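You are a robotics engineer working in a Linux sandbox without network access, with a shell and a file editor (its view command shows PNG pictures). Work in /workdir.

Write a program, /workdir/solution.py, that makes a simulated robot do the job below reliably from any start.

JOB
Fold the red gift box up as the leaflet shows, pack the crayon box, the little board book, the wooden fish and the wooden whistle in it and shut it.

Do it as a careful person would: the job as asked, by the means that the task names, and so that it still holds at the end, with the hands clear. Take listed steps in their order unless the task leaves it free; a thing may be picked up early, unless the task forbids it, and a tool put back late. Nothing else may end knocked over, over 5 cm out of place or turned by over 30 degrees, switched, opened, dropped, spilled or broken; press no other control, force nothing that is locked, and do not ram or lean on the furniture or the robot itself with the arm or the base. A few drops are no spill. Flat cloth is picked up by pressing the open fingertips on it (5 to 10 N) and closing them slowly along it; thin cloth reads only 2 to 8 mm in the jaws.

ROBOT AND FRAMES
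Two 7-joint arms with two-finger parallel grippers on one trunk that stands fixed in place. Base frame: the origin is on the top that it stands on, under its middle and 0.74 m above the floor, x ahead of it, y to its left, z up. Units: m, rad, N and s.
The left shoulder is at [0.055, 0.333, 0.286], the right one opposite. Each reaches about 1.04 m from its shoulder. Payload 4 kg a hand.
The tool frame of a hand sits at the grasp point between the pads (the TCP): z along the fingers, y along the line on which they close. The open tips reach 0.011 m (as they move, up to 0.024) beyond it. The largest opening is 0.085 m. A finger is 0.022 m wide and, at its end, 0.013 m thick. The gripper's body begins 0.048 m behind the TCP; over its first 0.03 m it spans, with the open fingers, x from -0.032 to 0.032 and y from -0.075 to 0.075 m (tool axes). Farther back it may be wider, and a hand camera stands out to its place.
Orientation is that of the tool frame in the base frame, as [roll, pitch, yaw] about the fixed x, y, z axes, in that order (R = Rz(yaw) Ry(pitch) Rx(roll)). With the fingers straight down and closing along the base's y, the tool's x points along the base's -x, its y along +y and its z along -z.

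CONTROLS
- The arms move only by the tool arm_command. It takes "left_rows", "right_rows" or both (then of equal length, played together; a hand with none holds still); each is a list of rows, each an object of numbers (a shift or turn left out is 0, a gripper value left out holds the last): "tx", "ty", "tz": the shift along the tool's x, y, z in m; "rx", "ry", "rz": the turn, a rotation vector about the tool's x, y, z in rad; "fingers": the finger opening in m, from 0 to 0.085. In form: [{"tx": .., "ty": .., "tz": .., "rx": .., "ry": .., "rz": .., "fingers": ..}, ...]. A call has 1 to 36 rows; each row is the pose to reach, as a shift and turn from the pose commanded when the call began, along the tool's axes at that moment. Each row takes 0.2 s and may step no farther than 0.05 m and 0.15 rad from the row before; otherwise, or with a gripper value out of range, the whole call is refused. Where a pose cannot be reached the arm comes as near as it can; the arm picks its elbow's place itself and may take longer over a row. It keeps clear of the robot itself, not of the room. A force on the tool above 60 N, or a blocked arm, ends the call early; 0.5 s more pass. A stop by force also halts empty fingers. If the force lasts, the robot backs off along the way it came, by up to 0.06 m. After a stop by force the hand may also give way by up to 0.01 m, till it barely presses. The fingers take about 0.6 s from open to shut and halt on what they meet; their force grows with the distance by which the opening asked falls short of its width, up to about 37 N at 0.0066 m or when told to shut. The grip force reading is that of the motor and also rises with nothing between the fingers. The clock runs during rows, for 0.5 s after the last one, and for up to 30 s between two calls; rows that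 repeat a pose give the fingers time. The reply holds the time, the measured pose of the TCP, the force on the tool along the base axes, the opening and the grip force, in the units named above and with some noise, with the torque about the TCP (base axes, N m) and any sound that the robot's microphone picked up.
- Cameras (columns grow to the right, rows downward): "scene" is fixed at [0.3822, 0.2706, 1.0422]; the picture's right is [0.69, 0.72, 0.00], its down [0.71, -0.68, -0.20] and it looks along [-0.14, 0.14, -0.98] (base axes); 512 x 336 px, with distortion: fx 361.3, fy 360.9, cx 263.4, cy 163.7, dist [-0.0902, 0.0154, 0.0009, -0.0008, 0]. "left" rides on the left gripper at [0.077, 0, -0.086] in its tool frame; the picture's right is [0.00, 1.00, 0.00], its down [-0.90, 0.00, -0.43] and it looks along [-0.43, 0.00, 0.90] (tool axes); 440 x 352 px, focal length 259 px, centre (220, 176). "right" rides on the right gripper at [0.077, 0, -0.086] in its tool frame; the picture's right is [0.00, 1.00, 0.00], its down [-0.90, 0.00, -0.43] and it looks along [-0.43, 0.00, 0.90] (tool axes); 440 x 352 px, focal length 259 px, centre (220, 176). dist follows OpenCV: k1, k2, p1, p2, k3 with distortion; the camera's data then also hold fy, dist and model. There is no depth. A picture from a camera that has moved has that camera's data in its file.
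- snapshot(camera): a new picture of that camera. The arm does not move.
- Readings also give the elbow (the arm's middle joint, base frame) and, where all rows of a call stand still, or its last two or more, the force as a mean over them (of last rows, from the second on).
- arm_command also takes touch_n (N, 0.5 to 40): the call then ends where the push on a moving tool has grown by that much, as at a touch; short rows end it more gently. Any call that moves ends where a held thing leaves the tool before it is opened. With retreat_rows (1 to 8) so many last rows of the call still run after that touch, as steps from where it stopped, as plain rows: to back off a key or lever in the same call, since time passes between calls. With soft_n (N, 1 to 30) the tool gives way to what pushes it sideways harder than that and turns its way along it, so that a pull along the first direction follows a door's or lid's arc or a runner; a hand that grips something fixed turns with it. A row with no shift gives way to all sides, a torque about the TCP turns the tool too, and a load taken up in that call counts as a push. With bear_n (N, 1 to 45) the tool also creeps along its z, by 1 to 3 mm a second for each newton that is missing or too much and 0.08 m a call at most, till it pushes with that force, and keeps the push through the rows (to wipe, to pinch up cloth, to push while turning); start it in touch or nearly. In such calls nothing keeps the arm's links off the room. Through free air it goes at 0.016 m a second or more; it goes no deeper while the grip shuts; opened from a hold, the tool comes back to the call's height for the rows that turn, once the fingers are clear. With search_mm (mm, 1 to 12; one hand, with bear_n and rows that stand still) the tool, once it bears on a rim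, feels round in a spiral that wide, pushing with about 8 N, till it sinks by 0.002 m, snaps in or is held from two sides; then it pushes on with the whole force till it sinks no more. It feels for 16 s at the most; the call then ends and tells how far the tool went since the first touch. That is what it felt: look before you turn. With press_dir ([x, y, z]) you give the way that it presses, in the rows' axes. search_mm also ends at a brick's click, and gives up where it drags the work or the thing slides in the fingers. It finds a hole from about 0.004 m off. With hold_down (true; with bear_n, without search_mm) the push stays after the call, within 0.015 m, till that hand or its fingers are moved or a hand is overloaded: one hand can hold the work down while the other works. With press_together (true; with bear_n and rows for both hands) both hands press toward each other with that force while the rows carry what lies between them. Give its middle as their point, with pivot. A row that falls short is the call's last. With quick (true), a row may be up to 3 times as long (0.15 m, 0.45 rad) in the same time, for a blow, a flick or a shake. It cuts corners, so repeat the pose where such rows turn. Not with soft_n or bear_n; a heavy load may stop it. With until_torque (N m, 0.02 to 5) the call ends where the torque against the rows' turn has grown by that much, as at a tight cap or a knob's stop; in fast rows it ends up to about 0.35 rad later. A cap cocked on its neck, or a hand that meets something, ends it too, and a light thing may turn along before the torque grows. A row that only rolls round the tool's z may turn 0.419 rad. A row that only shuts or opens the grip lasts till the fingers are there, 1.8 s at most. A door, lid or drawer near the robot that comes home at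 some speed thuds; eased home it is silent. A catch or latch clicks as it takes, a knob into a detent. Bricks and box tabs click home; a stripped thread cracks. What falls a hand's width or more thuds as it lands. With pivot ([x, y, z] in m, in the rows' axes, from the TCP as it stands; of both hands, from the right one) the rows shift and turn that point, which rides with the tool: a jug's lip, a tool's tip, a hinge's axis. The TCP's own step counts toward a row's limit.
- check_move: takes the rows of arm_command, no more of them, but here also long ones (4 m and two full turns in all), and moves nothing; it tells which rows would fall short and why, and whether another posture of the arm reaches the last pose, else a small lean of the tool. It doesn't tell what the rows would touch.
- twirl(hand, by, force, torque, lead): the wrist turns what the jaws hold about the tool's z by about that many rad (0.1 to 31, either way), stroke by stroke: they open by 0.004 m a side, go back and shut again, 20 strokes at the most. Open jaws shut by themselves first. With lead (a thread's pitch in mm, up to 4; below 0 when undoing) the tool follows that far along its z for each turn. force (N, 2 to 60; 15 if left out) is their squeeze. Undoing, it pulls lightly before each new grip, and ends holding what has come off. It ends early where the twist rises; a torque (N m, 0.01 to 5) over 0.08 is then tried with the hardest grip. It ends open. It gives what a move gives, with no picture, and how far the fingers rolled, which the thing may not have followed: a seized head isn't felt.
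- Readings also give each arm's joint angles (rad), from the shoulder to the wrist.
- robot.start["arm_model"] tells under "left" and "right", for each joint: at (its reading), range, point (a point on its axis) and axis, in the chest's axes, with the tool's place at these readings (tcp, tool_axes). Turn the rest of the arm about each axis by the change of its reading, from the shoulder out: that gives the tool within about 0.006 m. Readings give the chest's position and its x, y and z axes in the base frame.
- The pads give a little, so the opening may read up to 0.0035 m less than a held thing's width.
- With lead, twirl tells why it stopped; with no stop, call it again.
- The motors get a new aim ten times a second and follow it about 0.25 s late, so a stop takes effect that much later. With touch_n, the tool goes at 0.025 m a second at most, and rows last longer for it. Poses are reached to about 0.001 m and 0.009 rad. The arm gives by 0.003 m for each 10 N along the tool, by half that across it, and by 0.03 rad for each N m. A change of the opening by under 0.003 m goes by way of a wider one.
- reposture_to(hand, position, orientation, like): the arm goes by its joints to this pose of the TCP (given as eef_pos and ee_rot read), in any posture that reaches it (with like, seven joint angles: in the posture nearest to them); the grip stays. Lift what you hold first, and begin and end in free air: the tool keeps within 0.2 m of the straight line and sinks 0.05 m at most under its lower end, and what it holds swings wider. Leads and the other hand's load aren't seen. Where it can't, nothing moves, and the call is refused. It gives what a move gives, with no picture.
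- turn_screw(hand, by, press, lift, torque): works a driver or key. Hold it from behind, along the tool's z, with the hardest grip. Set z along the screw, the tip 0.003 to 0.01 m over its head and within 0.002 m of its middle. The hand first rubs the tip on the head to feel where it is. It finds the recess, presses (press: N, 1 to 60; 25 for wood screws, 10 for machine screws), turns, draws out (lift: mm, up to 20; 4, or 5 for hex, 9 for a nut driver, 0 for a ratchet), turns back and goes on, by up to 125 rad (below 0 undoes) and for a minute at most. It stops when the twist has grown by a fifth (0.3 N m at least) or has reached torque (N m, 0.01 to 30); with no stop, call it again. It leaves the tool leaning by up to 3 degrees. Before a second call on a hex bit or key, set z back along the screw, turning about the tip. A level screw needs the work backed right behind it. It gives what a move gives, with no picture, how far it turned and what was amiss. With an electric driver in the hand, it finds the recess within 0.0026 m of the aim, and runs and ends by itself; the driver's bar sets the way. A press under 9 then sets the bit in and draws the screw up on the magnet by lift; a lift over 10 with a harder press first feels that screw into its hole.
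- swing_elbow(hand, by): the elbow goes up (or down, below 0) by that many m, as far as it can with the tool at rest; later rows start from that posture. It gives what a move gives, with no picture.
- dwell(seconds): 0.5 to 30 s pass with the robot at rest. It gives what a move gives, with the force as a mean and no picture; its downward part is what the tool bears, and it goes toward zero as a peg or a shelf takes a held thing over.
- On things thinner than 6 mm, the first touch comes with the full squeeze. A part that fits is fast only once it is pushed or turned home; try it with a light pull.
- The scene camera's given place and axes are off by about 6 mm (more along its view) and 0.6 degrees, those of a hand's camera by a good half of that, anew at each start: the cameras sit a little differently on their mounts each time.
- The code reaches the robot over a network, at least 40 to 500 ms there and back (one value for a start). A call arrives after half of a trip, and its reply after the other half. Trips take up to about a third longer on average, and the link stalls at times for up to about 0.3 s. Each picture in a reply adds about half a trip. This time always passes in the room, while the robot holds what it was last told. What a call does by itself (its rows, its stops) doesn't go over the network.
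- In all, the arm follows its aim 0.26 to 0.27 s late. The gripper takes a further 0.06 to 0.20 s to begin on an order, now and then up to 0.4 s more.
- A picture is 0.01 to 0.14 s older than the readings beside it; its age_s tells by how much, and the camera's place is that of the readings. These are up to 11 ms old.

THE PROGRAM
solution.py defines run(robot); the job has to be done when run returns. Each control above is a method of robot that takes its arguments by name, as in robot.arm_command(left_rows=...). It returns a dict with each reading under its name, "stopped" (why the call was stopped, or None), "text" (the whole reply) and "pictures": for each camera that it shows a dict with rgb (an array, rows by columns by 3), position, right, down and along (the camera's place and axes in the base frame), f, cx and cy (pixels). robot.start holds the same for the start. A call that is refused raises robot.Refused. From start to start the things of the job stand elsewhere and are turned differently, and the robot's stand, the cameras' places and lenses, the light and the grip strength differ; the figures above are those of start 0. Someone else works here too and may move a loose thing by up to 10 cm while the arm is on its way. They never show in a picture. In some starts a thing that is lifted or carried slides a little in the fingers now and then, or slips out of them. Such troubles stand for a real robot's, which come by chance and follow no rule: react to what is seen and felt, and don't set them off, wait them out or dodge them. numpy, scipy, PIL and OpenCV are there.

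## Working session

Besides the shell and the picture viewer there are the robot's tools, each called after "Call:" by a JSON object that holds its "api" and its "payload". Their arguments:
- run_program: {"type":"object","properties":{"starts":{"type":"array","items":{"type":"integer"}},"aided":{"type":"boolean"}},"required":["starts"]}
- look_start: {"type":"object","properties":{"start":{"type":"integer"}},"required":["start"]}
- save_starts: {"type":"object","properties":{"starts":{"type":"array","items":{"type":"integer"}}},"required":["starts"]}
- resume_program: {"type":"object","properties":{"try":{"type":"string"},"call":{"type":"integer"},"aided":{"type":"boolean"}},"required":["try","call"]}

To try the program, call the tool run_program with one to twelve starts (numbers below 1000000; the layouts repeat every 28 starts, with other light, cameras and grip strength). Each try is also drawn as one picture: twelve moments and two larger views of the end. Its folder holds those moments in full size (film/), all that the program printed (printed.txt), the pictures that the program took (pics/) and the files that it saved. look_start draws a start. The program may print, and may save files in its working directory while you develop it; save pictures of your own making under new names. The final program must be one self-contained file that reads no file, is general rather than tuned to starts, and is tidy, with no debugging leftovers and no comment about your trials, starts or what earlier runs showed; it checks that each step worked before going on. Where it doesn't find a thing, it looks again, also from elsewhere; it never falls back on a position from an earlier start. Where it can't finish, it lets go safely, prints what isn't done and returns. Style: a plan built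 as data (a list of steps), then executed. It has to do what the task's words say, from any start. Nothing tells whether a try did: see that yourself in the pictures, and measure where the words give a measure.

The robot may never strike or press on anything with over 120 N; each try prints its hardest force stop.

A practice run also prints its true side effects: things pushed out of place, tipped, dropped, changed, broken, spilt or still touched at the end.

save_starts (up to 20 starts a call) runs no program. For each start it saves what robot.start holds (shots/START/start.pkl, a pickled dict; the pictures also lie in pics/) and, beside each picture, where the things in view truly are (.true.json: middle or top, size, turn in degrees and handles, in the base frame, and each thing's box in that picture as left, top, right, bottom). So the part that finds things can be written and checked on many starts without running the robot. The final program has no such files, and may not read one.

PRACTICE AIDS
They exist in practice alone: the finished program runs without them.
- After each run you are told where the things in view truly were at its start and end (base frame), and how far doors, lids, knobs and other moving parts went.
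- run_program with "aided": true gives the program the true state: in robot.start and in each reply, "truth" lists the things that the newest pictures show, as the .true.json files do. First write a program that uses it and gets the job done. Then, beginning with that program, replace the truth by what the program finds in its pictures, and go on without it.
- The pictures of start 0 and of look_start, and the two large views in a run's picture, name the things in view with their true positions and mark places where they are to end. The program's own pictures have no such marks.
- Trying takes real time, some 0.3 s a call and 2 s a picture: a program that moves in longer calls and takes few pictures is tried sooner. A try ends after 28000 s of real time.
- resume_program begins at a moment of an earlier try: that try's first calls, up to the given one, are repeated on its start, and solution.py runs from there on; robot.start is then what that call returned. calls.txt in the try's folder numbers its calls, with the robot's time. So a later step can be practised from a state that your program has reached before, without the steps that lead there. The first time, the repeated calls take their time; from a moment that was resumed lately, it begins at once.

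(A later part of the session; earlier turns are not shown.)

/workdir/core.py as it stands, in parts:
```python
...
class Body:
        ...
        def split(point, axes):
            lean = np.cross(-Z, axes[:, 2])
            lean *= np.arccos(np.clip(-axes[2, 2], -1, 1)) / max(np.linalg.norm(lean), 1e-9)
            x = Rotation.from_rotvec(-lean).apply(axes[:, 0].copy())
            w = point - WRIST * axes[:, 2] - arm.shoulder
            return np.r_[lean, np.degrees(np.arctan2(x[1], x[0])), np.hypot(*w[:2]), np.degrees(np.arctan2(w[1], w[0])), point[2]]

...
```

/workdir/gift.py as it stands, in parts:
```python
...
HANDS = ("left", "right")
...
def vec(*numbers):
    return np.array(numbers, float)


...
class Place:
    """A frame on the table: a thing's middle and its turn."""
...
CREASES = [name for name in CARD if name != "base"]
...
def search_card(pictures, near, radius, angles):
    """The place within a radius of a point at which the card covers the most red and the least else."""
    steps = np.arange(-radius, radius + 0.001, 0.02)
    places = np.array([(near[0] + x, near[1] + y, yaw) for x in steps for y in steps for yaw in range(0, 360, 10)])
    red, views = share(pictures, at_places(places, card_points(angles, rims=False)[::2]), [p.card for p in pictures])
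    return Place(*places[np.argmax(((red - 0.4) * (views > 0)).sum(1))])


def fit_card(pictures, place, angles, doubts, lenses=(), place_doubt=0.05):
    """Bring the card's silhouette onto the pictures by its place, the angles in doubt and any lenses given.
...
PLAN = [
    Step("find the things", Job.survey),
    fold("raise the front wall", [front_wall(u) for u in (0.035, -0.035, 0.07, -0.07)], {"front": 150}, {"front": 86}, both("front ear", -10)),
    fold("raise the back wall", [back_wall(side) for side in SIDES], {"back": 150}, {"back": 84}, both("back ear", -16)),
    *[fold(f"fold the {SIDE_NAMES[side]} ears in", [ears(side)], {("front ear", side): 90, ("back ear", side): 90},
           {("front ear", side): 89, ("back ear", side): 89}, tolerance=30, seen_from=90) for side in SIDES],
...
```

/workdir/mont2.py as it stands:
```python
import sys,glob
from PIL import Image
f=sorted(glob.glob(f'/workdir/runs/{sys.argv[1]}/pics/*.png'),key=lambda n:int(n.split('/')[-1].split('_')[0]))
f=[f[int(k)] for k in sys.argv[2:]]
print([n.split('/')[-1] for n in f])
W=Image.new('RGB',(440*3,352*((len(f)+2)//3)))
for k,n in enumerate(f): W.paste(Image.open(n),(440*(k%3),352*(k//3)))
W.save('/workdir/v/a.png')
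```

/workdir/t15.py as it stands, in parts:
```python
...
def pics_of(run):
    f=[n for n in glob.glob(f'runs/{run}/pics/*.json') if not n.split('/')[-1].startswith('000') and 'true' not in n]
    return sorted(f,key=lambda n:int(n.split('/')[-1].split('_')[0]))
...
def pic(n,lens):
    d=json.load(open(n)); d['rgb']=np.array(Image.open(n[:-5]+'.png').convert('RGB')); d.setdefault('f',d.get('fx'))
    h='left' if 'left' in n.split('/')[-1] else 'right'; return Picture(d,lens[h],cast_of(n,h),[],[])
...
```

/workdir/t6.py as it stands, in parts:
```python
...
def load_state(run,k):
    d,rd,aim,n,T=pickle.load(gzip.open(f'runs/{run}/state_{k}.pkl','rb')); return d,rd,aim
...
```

View /workdir/v/a.png

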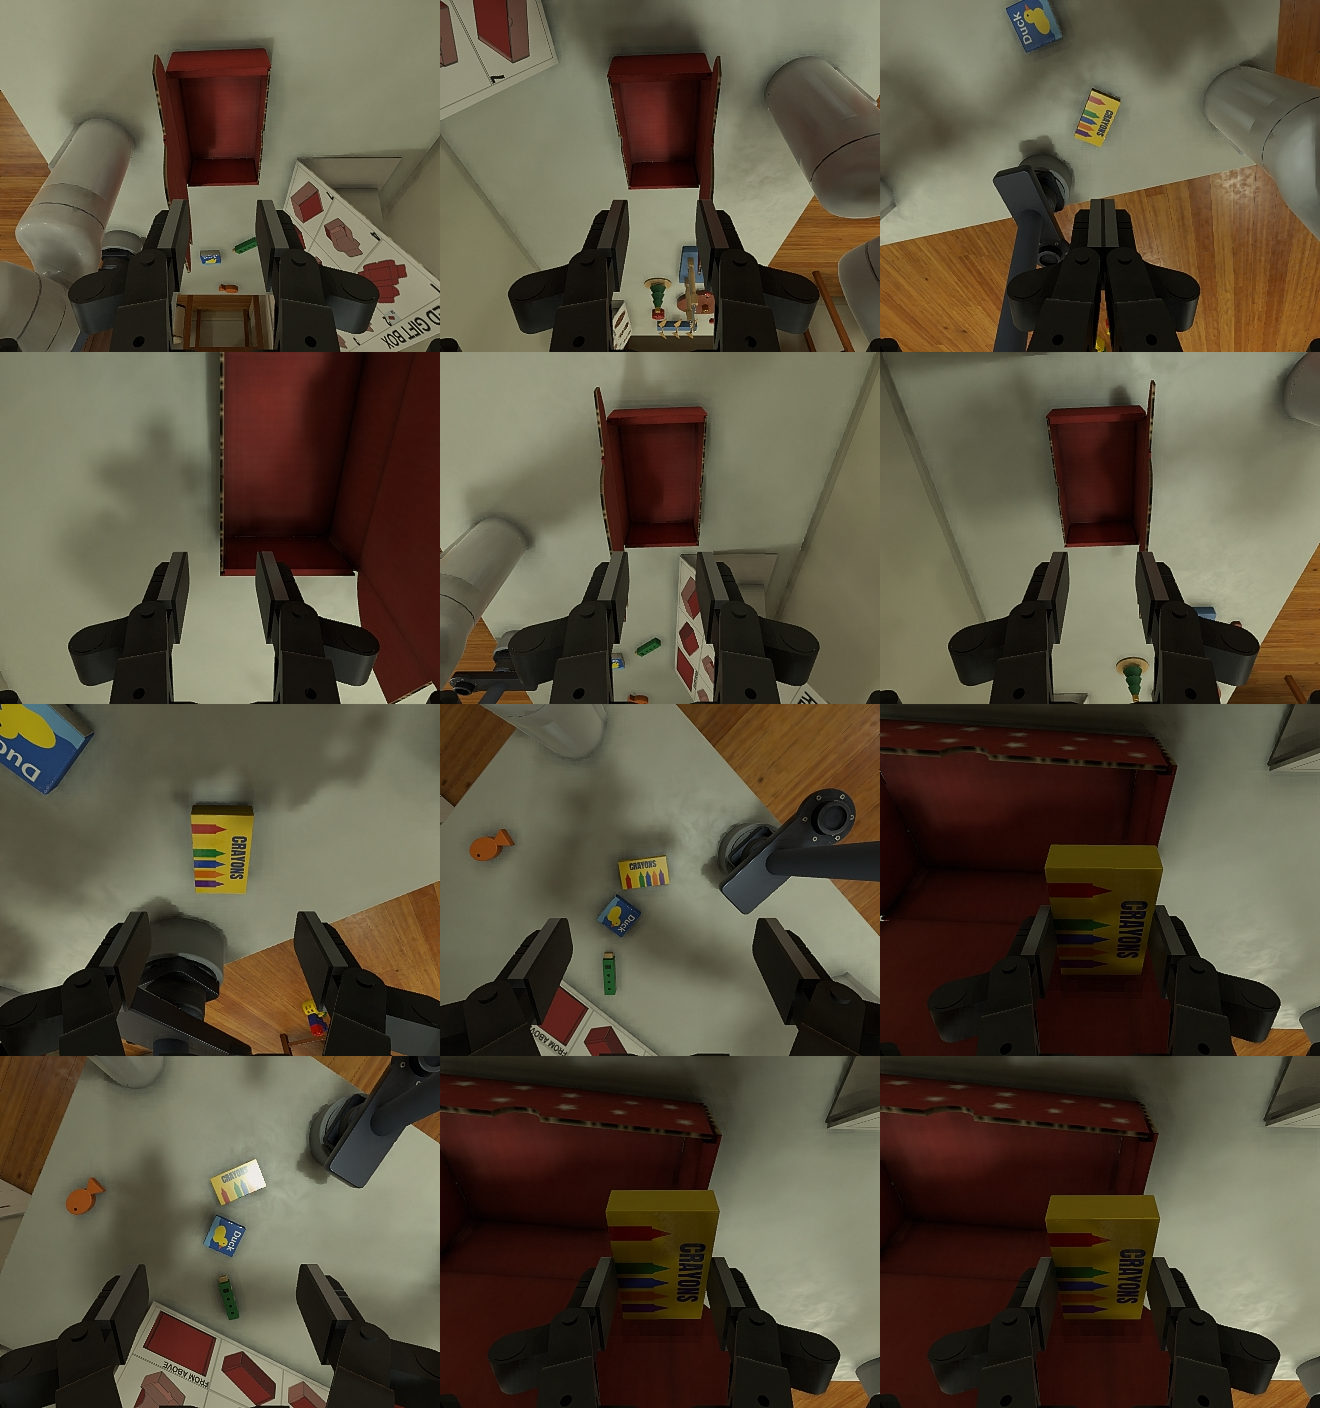

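```bash
cd /workdir && for f in runs/0[78]*/state_6.pkl; do s=$(echo $f | sed 's/.*start\([0-9]*\).*/\1/'); echo -n "$f:$((s%28)) "; done; echo; cat > t32.py <<'EOF'
from kinmock import *
from t15 import pic,pics_of
f={n.split('/')[-1].split('_')[0]:n for n in pics_of('085_start194')}
lens={h:np.zeros(7) for h in HANDS}
A={}
for s in PLAN[1:7]: A.update({**s.resting,**s.besides})
ps=[pic(f[k],lens) for k in ('493','496')]
pl=search_card(ps,vec(.35,.48,0),.06,A)
r=fit_card(ps,pl,A,{**{k:5 for k in A},'lid':10}); print(r[0].numbers,r[2],{k:round(v) for k,v in r[1].items() if k in('lid','back')})
for k in ('514','541','569','594','620'):
    p=pic(f[k],lens); q=fit_card([p],r[0],A,{**{k:5 for k in A},'lid':10},(),0.02); print(k,p.position,q[0].numbers,round(q[2],2),round(q[1]['lid']))
print(pic(f['506'],lens).position,pic(f['506'],lens).axes)
EOF
python t32.py; sed -n 452,470p runs/085_start194/calls.txt | tr '\n' ';'
```

```text
runs/079_start49/state_6.pkl:21 runs/079_start51/state_6.pkl:23 runs/079_start81/state_6.pkl:25 runs/079_start90/state_6.pkl:6 runs/081_start51/state_6.pkl:23 runs/081_start65/state_6.pkl:9 runs/081_start81/state_6.pkl:25 runs/081_start82/state_6.pkl:26 runs/082_start112/state_6.pkl:0 runs/082_start113/state_6.pkl:1 runs/082_start115/state_6.pkl:3 runs/082_start119/state_6.pkl:7 runs/082_start121/state_6.pkl:9 runs/082_start122/state_6.pkl:10 runs/082_start123/state_6.pkl:11 runs/082_start126/state_6.pkl:14 runs/082_start131/state_6.pkl:19 runs/082_start137/state_6.pkl:25 runs/084_start142/state_6.pkl:2 runs/084_start144/state_6.pkl:4 runs/084_start146/state_6.pkl:6 runs/084_start148/state_6.pkl:8 runs/084_start153/state_6.pkl:13 runs/084_start156/state_6.pkl:16 runs/084_start158/state_6.pkl:18 runs/084_start161/state_6.pkl:21 runs/084_start162/state_6.pkl:22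 runs/084_start163/state_6.pkl:23 
[  0.347   0.456 -89.193] 0.6719242902208202 {'back': 84, 'lid': 14}
514 [0.452 0.407 0.189] [  0.346   0.464 -84.533] 0.55 1
541 [0.454 0.41  0.19 ] [  0.343   0.472 -84.914] 0.49 1
569 [0.453 0.408 0.188] [  0.343   0.473 -84.236] 0.46 1
594 [0.453 0.409 0.189] [  0.343   0.473 -85.158] 0.49 1
620 [0.454 0.408 0.189] [  0.343   0.473 -85.008] 0.47 1
[ 0.248 -0.18   0.192] [[-0.586 -0.617 -0.525]
 [-0.81   0.445  0.381]
 [-0.001  0.649 -0.761]]
452 1225.8 s arm_command;453 1231.5 s arm_command;454 1231.6 s snapshot;455 1239.4 s arm_command;456 1239.5 s snapshot;457 1241.9 s arm_command;458 1243.7 s arm_command;459 1245.4 s arm_command;460 1247.7 s arm_command;461 1254.8 s arm_command;462 1256.1 s swing_elbow;463 1257.1 s arm_command;464 1257.2 s snapshot;465 1265.1 s arm_command;466 1265.9 s arm_command;467 1271.0 s arm_command;468 1272.0 s arm_command;469 1274.8 s arm_command;470 1276.0 s arm_command;
```

```bash
cd /workdir && cat > t33.py <<'EOF'
from kinmock import *
from t15 import pic,pics_of
import json
F=pics_of('085_start194'); f={n.split('/')[-1].split('_')[0]:n for n in F}
print(list(f))
EOF
python t33.py; for r in runs/08[124]*/; do echo -n "$(basename $r): "; n=$(grep -m1 "END 11" $r/log.txt | sed 's/\[\([0-9]*\)\].*/\1/'); awk -v n=${n:-9999} '{k=substr($1,2)+0; if(k<n) for(i=1;i<=NF;i++) if($i ~ /^l=/) printf "%s%s ", $1,$i}' $r/trace.txt | tail -c 130; echo; done 2>/dev/null
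```

```text
['006', '008', '011', '013', '016', '018', '020', '023', '025', '028', '031', '036', '040', '045', '063', '068', '086', '091', '095', '117', '120', '128', '140', '150', '152', '158', '184', '186', '189', '198', '200', '206', '228', '230', '234', '246', '258', '260', '262', '286', '289', '293', '305', '307', '314', '357', '359', '361', '363', '369', '408', '410', '413', '422', '424', '427', '458', '461', '465', '478', '481', '493', '496', '498', '504', '506', '514', '527', '530', '532', '535', '541', '554', '556', '558', '561', '569', '580', '582', '584', '586', '594', '605', '607', '609', '612', '620']
081_start51: [92]l=13 [93]l=0 [217]l=3 [221]l=1 
081_start65: [125]l=13 [126]l=1 
081_start81: [113]l=13 [114]l=1 
081_start82: [304]l=13 [305]l=1 [850]l=5 [852]l=1 [856]l=3 [861]l=1 
082_start112: [109]l=13 [110]l=1 
082_start113: [87]l=13 [88]l=0 [212]l=2 [265]l=0 [477]l=3 [478]l=1 [483]l=-1 [489]l=1 
082_start115: [162]l=13 [163]l=0 [558]l=2 [564]l=-2 [569]l=1 
082_start119: [136]l=13 [137]l=1 [256]l=3 [265]l=1 [505]l=3 [507]l=1 
082_start121: [123]l=13 [124]l=1 [471]l=3 [474]l=1 
082_start122: [127]l=13 [128]l=0 
082_start123: [105]l=13 [106]l=0 [214]l=2 [328]l=0 
082_start126: [91]l=13 [92]l=0 [218]l=2 [256]l=0 [502]l=4 [503]l=2 [508]l=0 
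082_start131: [106]l=13 [107]l=0 [226]l=2 [410]l=0 [489]l=2 [495]l=0 
082_start137: [112]l=13 [113]l=0 [245]l=2 [287]l=0 [541]l=3 [543]l=1 
084_start142: [110]l=13 [111]l=0 [230]l=2 [270]l=0 
084_start144: [91]l=13 [92]l=1 [209]l=3 [218]l=0 
084_start146: [190]l=13 [191]l=0 [305]l=2 [364]l=0 [621]l=2 [635]l=0 [689]l=2 [701]l=0 
084_start148: [85]l=13 [86]l=1 
084_start153: [132]l=13 [133]l=1 
084_start156: [92]l=13 [93]l=0 [207]l=2 [228]l=0 
084_start158: [111]l=13 [112]l=1 
084_start161: [195]l=13 [196]l=0 
084_start162: [120]l=13 [121]l=1 
084_start163: [86]l=13 [87]l=0 [204]l=3 [214]l=1 
```

```bash
cd /workdir && python mont2.py 085_start194 $(python -c "
import glob
f=sorted(glob.glob('runs/085_start194/pics/*.png'),key=lambda n:int(n.split('/')[-1].split('_')[0]))
k=[n.split('/')[-1].split('_')[0] for n in f]
i=k.index('458')
print(*range(i-14,i-2))")
```

```text
['305_left.png', '307_left.png', '314_right.png', '357_left.png', '359_left.png', '361_left.png', '363_left.png', '369_right.png', '408_left.png', '410_left.png', '413_left.png', '422_left.png']
```

View /workdir/v/a.png

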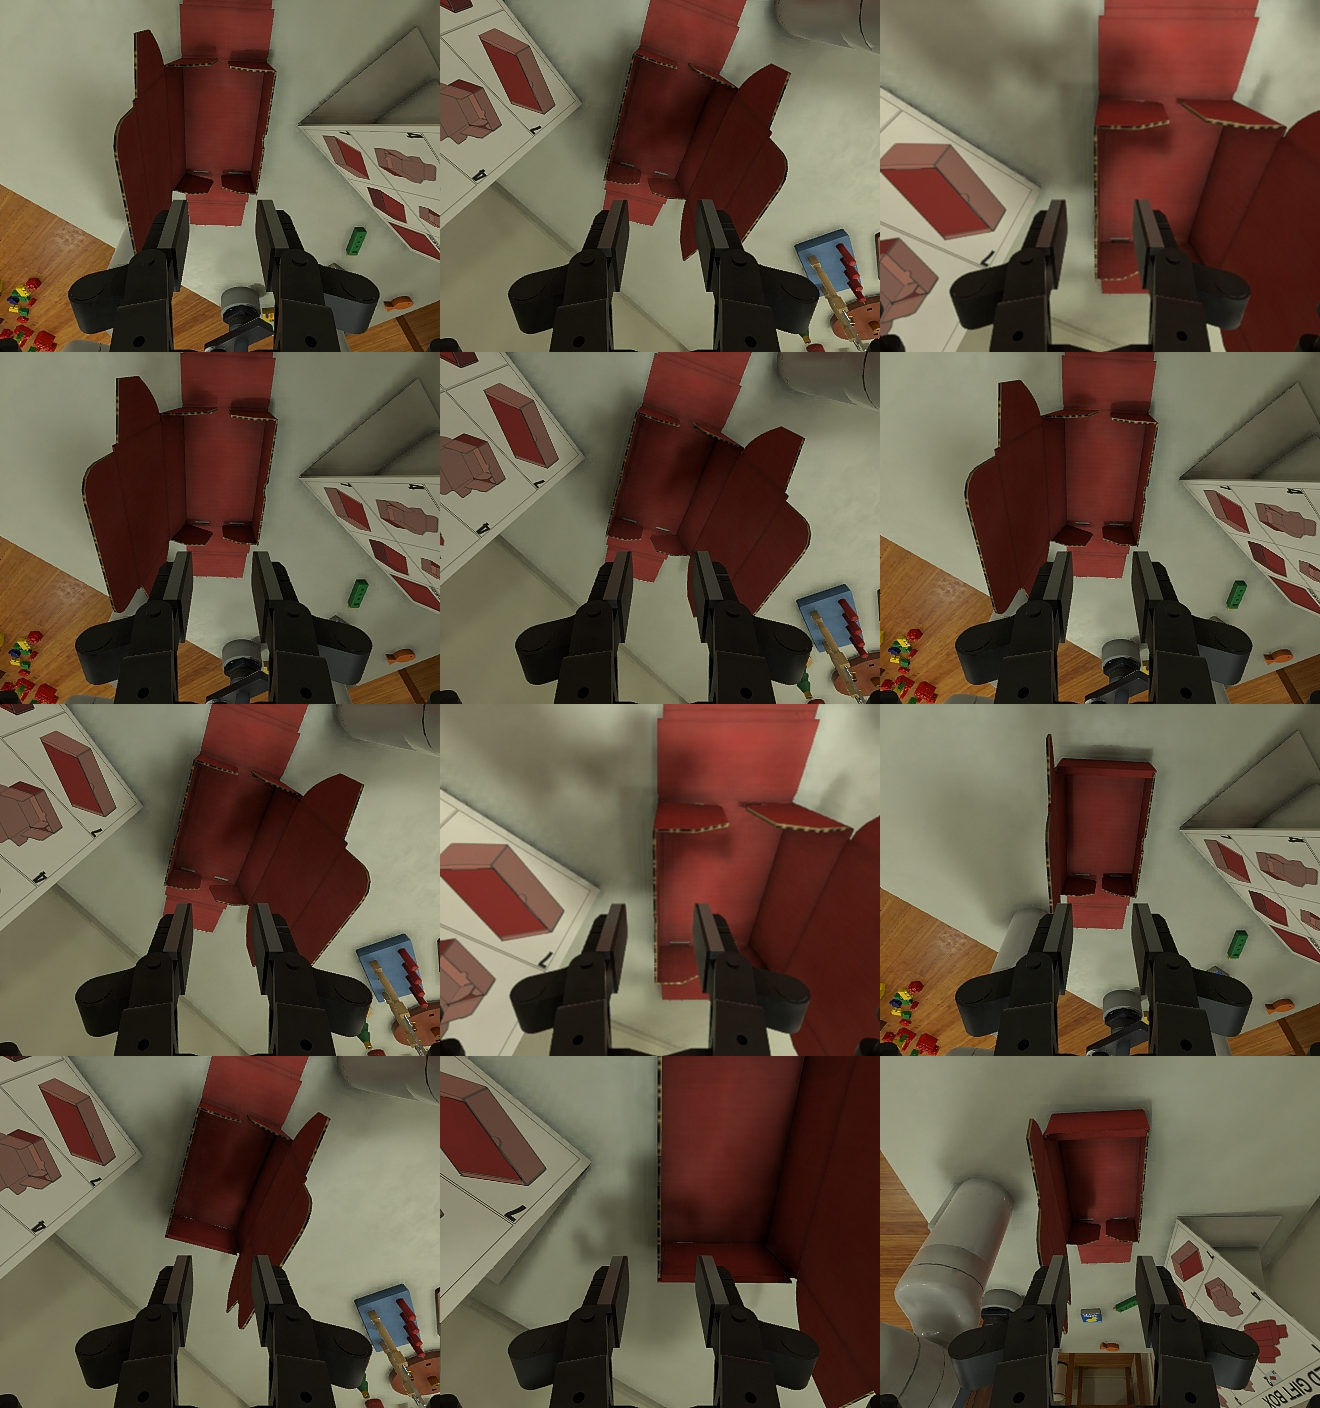

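```bash
cd /workdir && cat > t34.py <<'EOF'
from kinmock import *
from t15 import pic,pics_of
import glob,re,json
def dbt(A): return {n:15 if n=='lid' else 5 if n in A else 1 for n in CREASES}
f={n.split('/')[-1].split('_')[0]:n for n in pics_of('085_start194')}
lens={h:np.zeros(7) for h in HANDS}
for pair,k in ((('305','307'),5),(('357','359'),5),(('408','410'),6),(('422','424'),6),(('458','461'),7),(('493','496'),7)):
    A={}
    for s in PLAN[1:k]: A.update({**s.resting,**s.besides})
    ps=[pic(f[x],lens) for x in pair]
    mid=np.mean([p.position+p.axes[:,2]*p.position[2]/-p.axes[2,2] for p in ps],0)
    r=fit_card(ps,search_card(ps,mid,.1,A),A,dbt(A)); print(pair,r[0].numbers,round(r[2],2),{k:round(v) for k,v in r[1].items() if k in('lid','back','tuck')},flush=True)
for g in sorted(glob.glob('runs/08[24]*/state_5.pkl'))[::2]:
    run=g.split('/')[1]; log=open(f'runs/{run}/log.txt').read(); out=[]
    for k in (5,6):
        m=re.search(rf'END {k} True.*pics (\d+)',log); d,rd,aim=load_state(run,k); F=pics_of(run); i=int(m.group(1))
        ps=[pic(n,d['lens']) for n in F[i-2:i]]; A=d['angles']
        r=fit_card(ps,d['place'],A,dbt(A)); out.append('q%.2f back %.1f lid %.1f sum %.1f'%(r[2],r[1]['back'],r[1]['lid'],r[1]['back']+r[1]['lid']-88))
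    print(run,out,flush=True)
EOF
time python t34.py
```

```text
('305', '307') [ 0.307  0.378 42.171] 0.94 {'back': 74, 'lid': 14, 'tuck': 1}
('357', '359') [ 0.311  0.382 42.09 ] 0.87 {'back': 70, 'lid': 10, 'tuck': 1}
('408', '410') [   0.256    0.355 -137.581] 0.5 {'back': 78, 'lid': 21, 'tuck': 0}
('422', '424') [ 0.258  0.383 91.833] 0.97 {'back': 84, 'lid': 12, 'tuck': 0}
('458', '461') [  0.25    0.384 -87.387] 0.68 {'back': 87, 'lid': 15, 'tuck': 0}
('493', '496') [  0.35    0.456 -88.447] 0.68 {'back': 87, 'lid': 13, 'tuck': 0}
082_start112 ['q0.95 back 85.4 lid 2.1 sum -0.5', 'q0.98 back 88.3 lid -0.8 sum -0.6']
082_start115 ['q0.94 back 88.4 lid -0.2 sum 0.2', 'q0.97 back 87.5 lid 0.5 sum 0.0']
082_start121 ['q0.99 back 86.9 lid 2.1 sum 1.1', 'q0.99 back 87.4 lid 1.4 sum 0.9']
082_start123 ['q0.97 back 86.9 lid 2.1 sum 1.0', 'q0.99 back 89.5 lid -1.0 sum 0.6']
082_start131 ['q0.97 back 86.9 lid 1.5 sum 0.4', 'q0.99 back 85.9 lid 2.3 sum 0.2']
084_start142 ['q0.98 back 86.4 lid 2.0 sum 0.4', 'q0.98 back 85.8 lid 2.7 sum 0.5']
084_start146 ['q1.00 back 86.4 lid 1.1 sum -0.5', 'q0.99 back 87.2 lid -0.5 sum -1.3']
084_start153 ['q0.95 back 87.8 lid 1.2 sum 1.0', 'q0.99 back 88.4 lid 0.2 sum 0.6']
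084_start158 ['q0.96 back 88.1 lid 0.5 sum 0.5', 'q0.99 back 86.2 lid 2.5 sum 0.6']
084_start162 ['q0.91 back 85.7 lid 1.2 sum -1.2', 'q0.99 back 84.5 lid 2.2 sum -1.3']
real	0m33.336s
user	0m31.766s
sys	0m0.911s
```

```bash
cd /workdir && cat > t35.py <<'EOF'
from kinmock import *
from t15 import pic,pics_of
def dbt(A): return {n:15 if n in('lid','back') else 5 if n in A else 1 for n in CREASES}
f={n.split('/')[-1].split('_')[0]:n for n in pics_of('085_start194')}
lens={h:np.zeros(7) for h in HANDS}
for pair,k in ((('150','152'),2),(('184','186'),3),(('198','200'),3),(('228','230'),4),(('258','260'),4),(('286','289'),5)):
    A={}
    for s in PLAN[1:k]: A.update({**s.resting,**s.besides})
    ps=[pic(f[x],lens) for x in pair]
    mid=np.mean([p.position+p.axes[:,2]*p.position[2]/-p.axes[2,2] for p in ps],0)
    pl=search_card(ps,mid,.1,A)
    r=max([fit_card(ps,Place(*pl.numbers+(0,0,a)),A,dbt(A)) for a in (0,180)],key=lambda r:r[2]); print(pair,r[0].numbers,round(r[2],2),{k:round(v) for k,v in r[1].items() if k in('lid','back','tuck')},flush=True)
EOF
python t35.py; python mont2.py 085_start194 25 26 27 29 30 31;  awk '/STEP 2/,/END 2/' runs/081_start82/log.txt | grep -v "fit q" | cut -c1-170;  awk '{k=substr($1,2)+0; if(k>296 && k<308) print}' runs/081_start82/trace.txt
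```

```text
('150', '152') [ 0.413  0.533 53.849] 0.9 {'back': -7, 'lid': 8, 'tuck': 0}
('184', '186') [ 0.403  0.505 53.186] 0.83 {'back': 85, 'lid': 14, 'tuck': 0}
('198', '200') [ 0.286  0.404 51.933] 0.9 {'back': 79, 'lid': 18, 'tuck': 0}
('228', '230') [ 0.284  0.405 53.123] 0.85 {'back': 82, 'lid': 8, 'tuck': 0}
('258', '260') [ 0.233  0.329 72.127] 0.89 {'back': 77, 'lid': 13, 'tuck': 1}
('286', '289') [ 0.237  0.329 72.591] 0.9 {'back': 69, 'lid': 21, 'tuck': 0}
['140_left.png', '150_left.png', '152_left.png', '184_left.png', '186_left.png', '189_left.png']
[150] STEP 2 raise the back wall
[150]   destination 100.00  (7s)
[150]   destination 2.41 right 24 -> [  0.3899  -0.2875 162.1457] (5s)
[150]   setting_aside board book 0.03 left [0.4526 0.6455 0.0294] 
[157]   spot_toy board book [ 0.2286 -0.0785  6.    ] err 0.3 -0.6 yaw 1 scores [0.52 0.6 ] 
[157]   setting_aside board book 0.03 left [0.4526 0.6455 0.0294] 
[160]   holds True 0.0541 
[165]   holds True 0.0541 
[172]   spot_toy board book [ 0.449   0.6472 30.    ] err 1.3 0.2 yaw -1 scores [0.78 0.84] 
[172]   setting_aside wooden fish 0.37 left [0.5349 0.563  0.0321] 
[177]   spot_toy wooden fish [  0.2936  -0.3095 -18.    ] err -7.1 0.3 yaw 1 scores [0.84 0.76] 
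[177]   setting_aside wooden fish 0.28 left [0.5349 0.563  0.0321] 
[180]   holds True 0.0359 
[185]   holds True 0.0359 
[193]   spot_toy wooden fish [  0.5403   0.5577 -30.    ] err -6.7 1.1 yaw 0 scores [0.87 0.84] 
[193]   setting_aside wooden whistle 0.81 left [0.33  0.62  0.034] 
[197]   spot_toy wooden whistle [ 0.3226 -0.0155 45.    ] err -0.1 -0.6 yaw 0 scores [0.77 0.88] 
[197]   setting_aside wooden whistle 0.77 left [0.33  0.62  0.034] 
[200]   holds False 0.0001 
[205]   spot_toy wooden whistle [ 0.2958  0.0271 45.    ] err 0.1 -0.2 yaw 0 scores [0.6 0.7] 
[205] PRINT Could not raise the back wall: the wooden whistle is not between the fingers
[211]   look [ 0.14   0.287 32.131] err(u,v,yaw) -1.4 -0.0 0.1 |  | T  
[211]   destination 100.00  (6s)
[211]   destination 2.42 right 24 -> [  0.3899  -0.2878 162.1312] 
[211]   setting_aside wooden whistle 0.38 left [0.33  0.62  0.034] 
[213]   spot_toy wooden whistle [ 0.2958  0.0271 45.    ] err 0.1 -0.2 yaw 0 scores [0.77 0.87] 
[213]   setting_aside wooden whistle 0.38 left [0.33  0.62  0.034] 
[216]   holds True 0.0198 
[220]   holds True 0.0198 
[227]   spot_toy wooden whistle [ 0.3268  0.6204 30.    ] err 1.3 -0.1 yaw 0 scores [0.72 0.78] 
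[227]   setting_aside crayon box 101.52 left [0.45   0.5056 0.0308] 
[231]   spot_toy crayon box [  0.0266  -0.122  144.    ] err 1.1 -0.5 yaw 1 scores [0.71 0.75] 
[231] PRINT Could not raise the back wall: the crayon box is not where it can be taken up
[240]   look [ 0.14   0.288 32.165] err(u,v,yaw) -1.4 0.5 0.2 |  | T  (6s)
[240]   destination 100.00  (5s)
[240]   destination 2.40 right 24 -> [  0.3895  -0.2874 162.1648] 
[240]   setting_aside crayon box 1.08 left [0.45   0.5056 0.0308] 
[247]   spot_toy crayon box [  0.0236  -0.121  144.    ] err -1.9 -1.4 yaw 1 scores [0.74 0.73] 
[247]   setting_aside crayon box 1.16 left [0.45   0.5056 0.0308] 
[250]   holds True 0.0460 
[256]   holds True 0.0460 
[263]   spot_toy crayon box [ 0.4528  0.5037 90.    ] err -0.7 0.8 yaw 0 scores [0.82 0.76] 
[268]   look [ 0.14   0.288 32.172] err(u,v,yaw) -1.0 0.3 0.2 |  | T  
[268]   destination 2.40 right 24 -> [  0.39    -0.2873 162.1719] (8s)
[275]   check_box q=0.89 d=[ 0.4 -1. ] -0.4 err(u,v,yaw) -1.0 0.3 0.2 
[278]   nip right 0.0029 
[289]   look [  0.388  -0.287 162.045] err(u,v,yaw) 0.4 0.7 0.0 |  | T  
[289]   bring_box [  0.3884  -0.2865 162.0455] right cost 0.71 lying 1.60 (26s)
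[294]   check_box q=0.97 d=[-0.1 -0.1] 0.1 err(u,v,yaw) 0.4 0.7 0.0 
[306]   wait 30 rbe=-28 bw=148 lbe=-28 tf=4 
[308]    STOP stopped in row 3 (left hand): the held thing left the tool; the commanded pose is now the measured one
[317]   look [  0.388  -0.286 162.071] err(u,v,yaw) 0.7 0.8 0.1 |  | T rbe=-13 bw=88 lbe=-13 
[317] END 2 True cpu 78 pics 51 t 895
[297] l 184 0 5 o62.8 F(5 -6 30) Fo(0 1 0)   0.4 0.7 0.0
[298] l 184 -0 5 o62.2 F(3 -5 30) Fo(-1 0 0)   0.4 0.7 0.0
[299] l 184 -1 5 o62.2 F(3 -4 30) Fo(0 -1 -1)   0.4 0.7 0.0
[300] r 52 306 104 o0.0 F(0 -1 0) Fo(3 -3 30)   0.4 0.7 0.0
[301] r 50 306 11 o0.0 F(-2 0 0) Fo(3 -3 29)   0.4 0.7 0.0
[302] r 52 309 -29 o0.0 F(0 0 0) Fo(2 -3 31)   0.4 0.7 0.0
[303] r 49 283 -29 o0.0 F(0 -1 0) Fo(2 -4 31)   0.4 0.7 0.0
[304] r 52 177 180 o0.0 F(1 1 0) Fo(2 -3 29) l=13 tf=4  0.4 0.7 0.0
[305] r 0 32 31 o0.0 F(5 11 24) Fo(3 -3 30) rbe=-5 bw=141 l=1 lbe=-5  0.4 0.7 0.0
[306] r -0 28 26 o0.0 F(2 3 11) Fo(2 -3 30) rbe=-28 bw=148 lbe=-28  0.4 0.7 0.0
[307] r -1 171 145 o0.0 F(0 0 0) Fo(2 -4 30) rbe=-13 bw=88 tf=1  0.4 0.7 0.0
```

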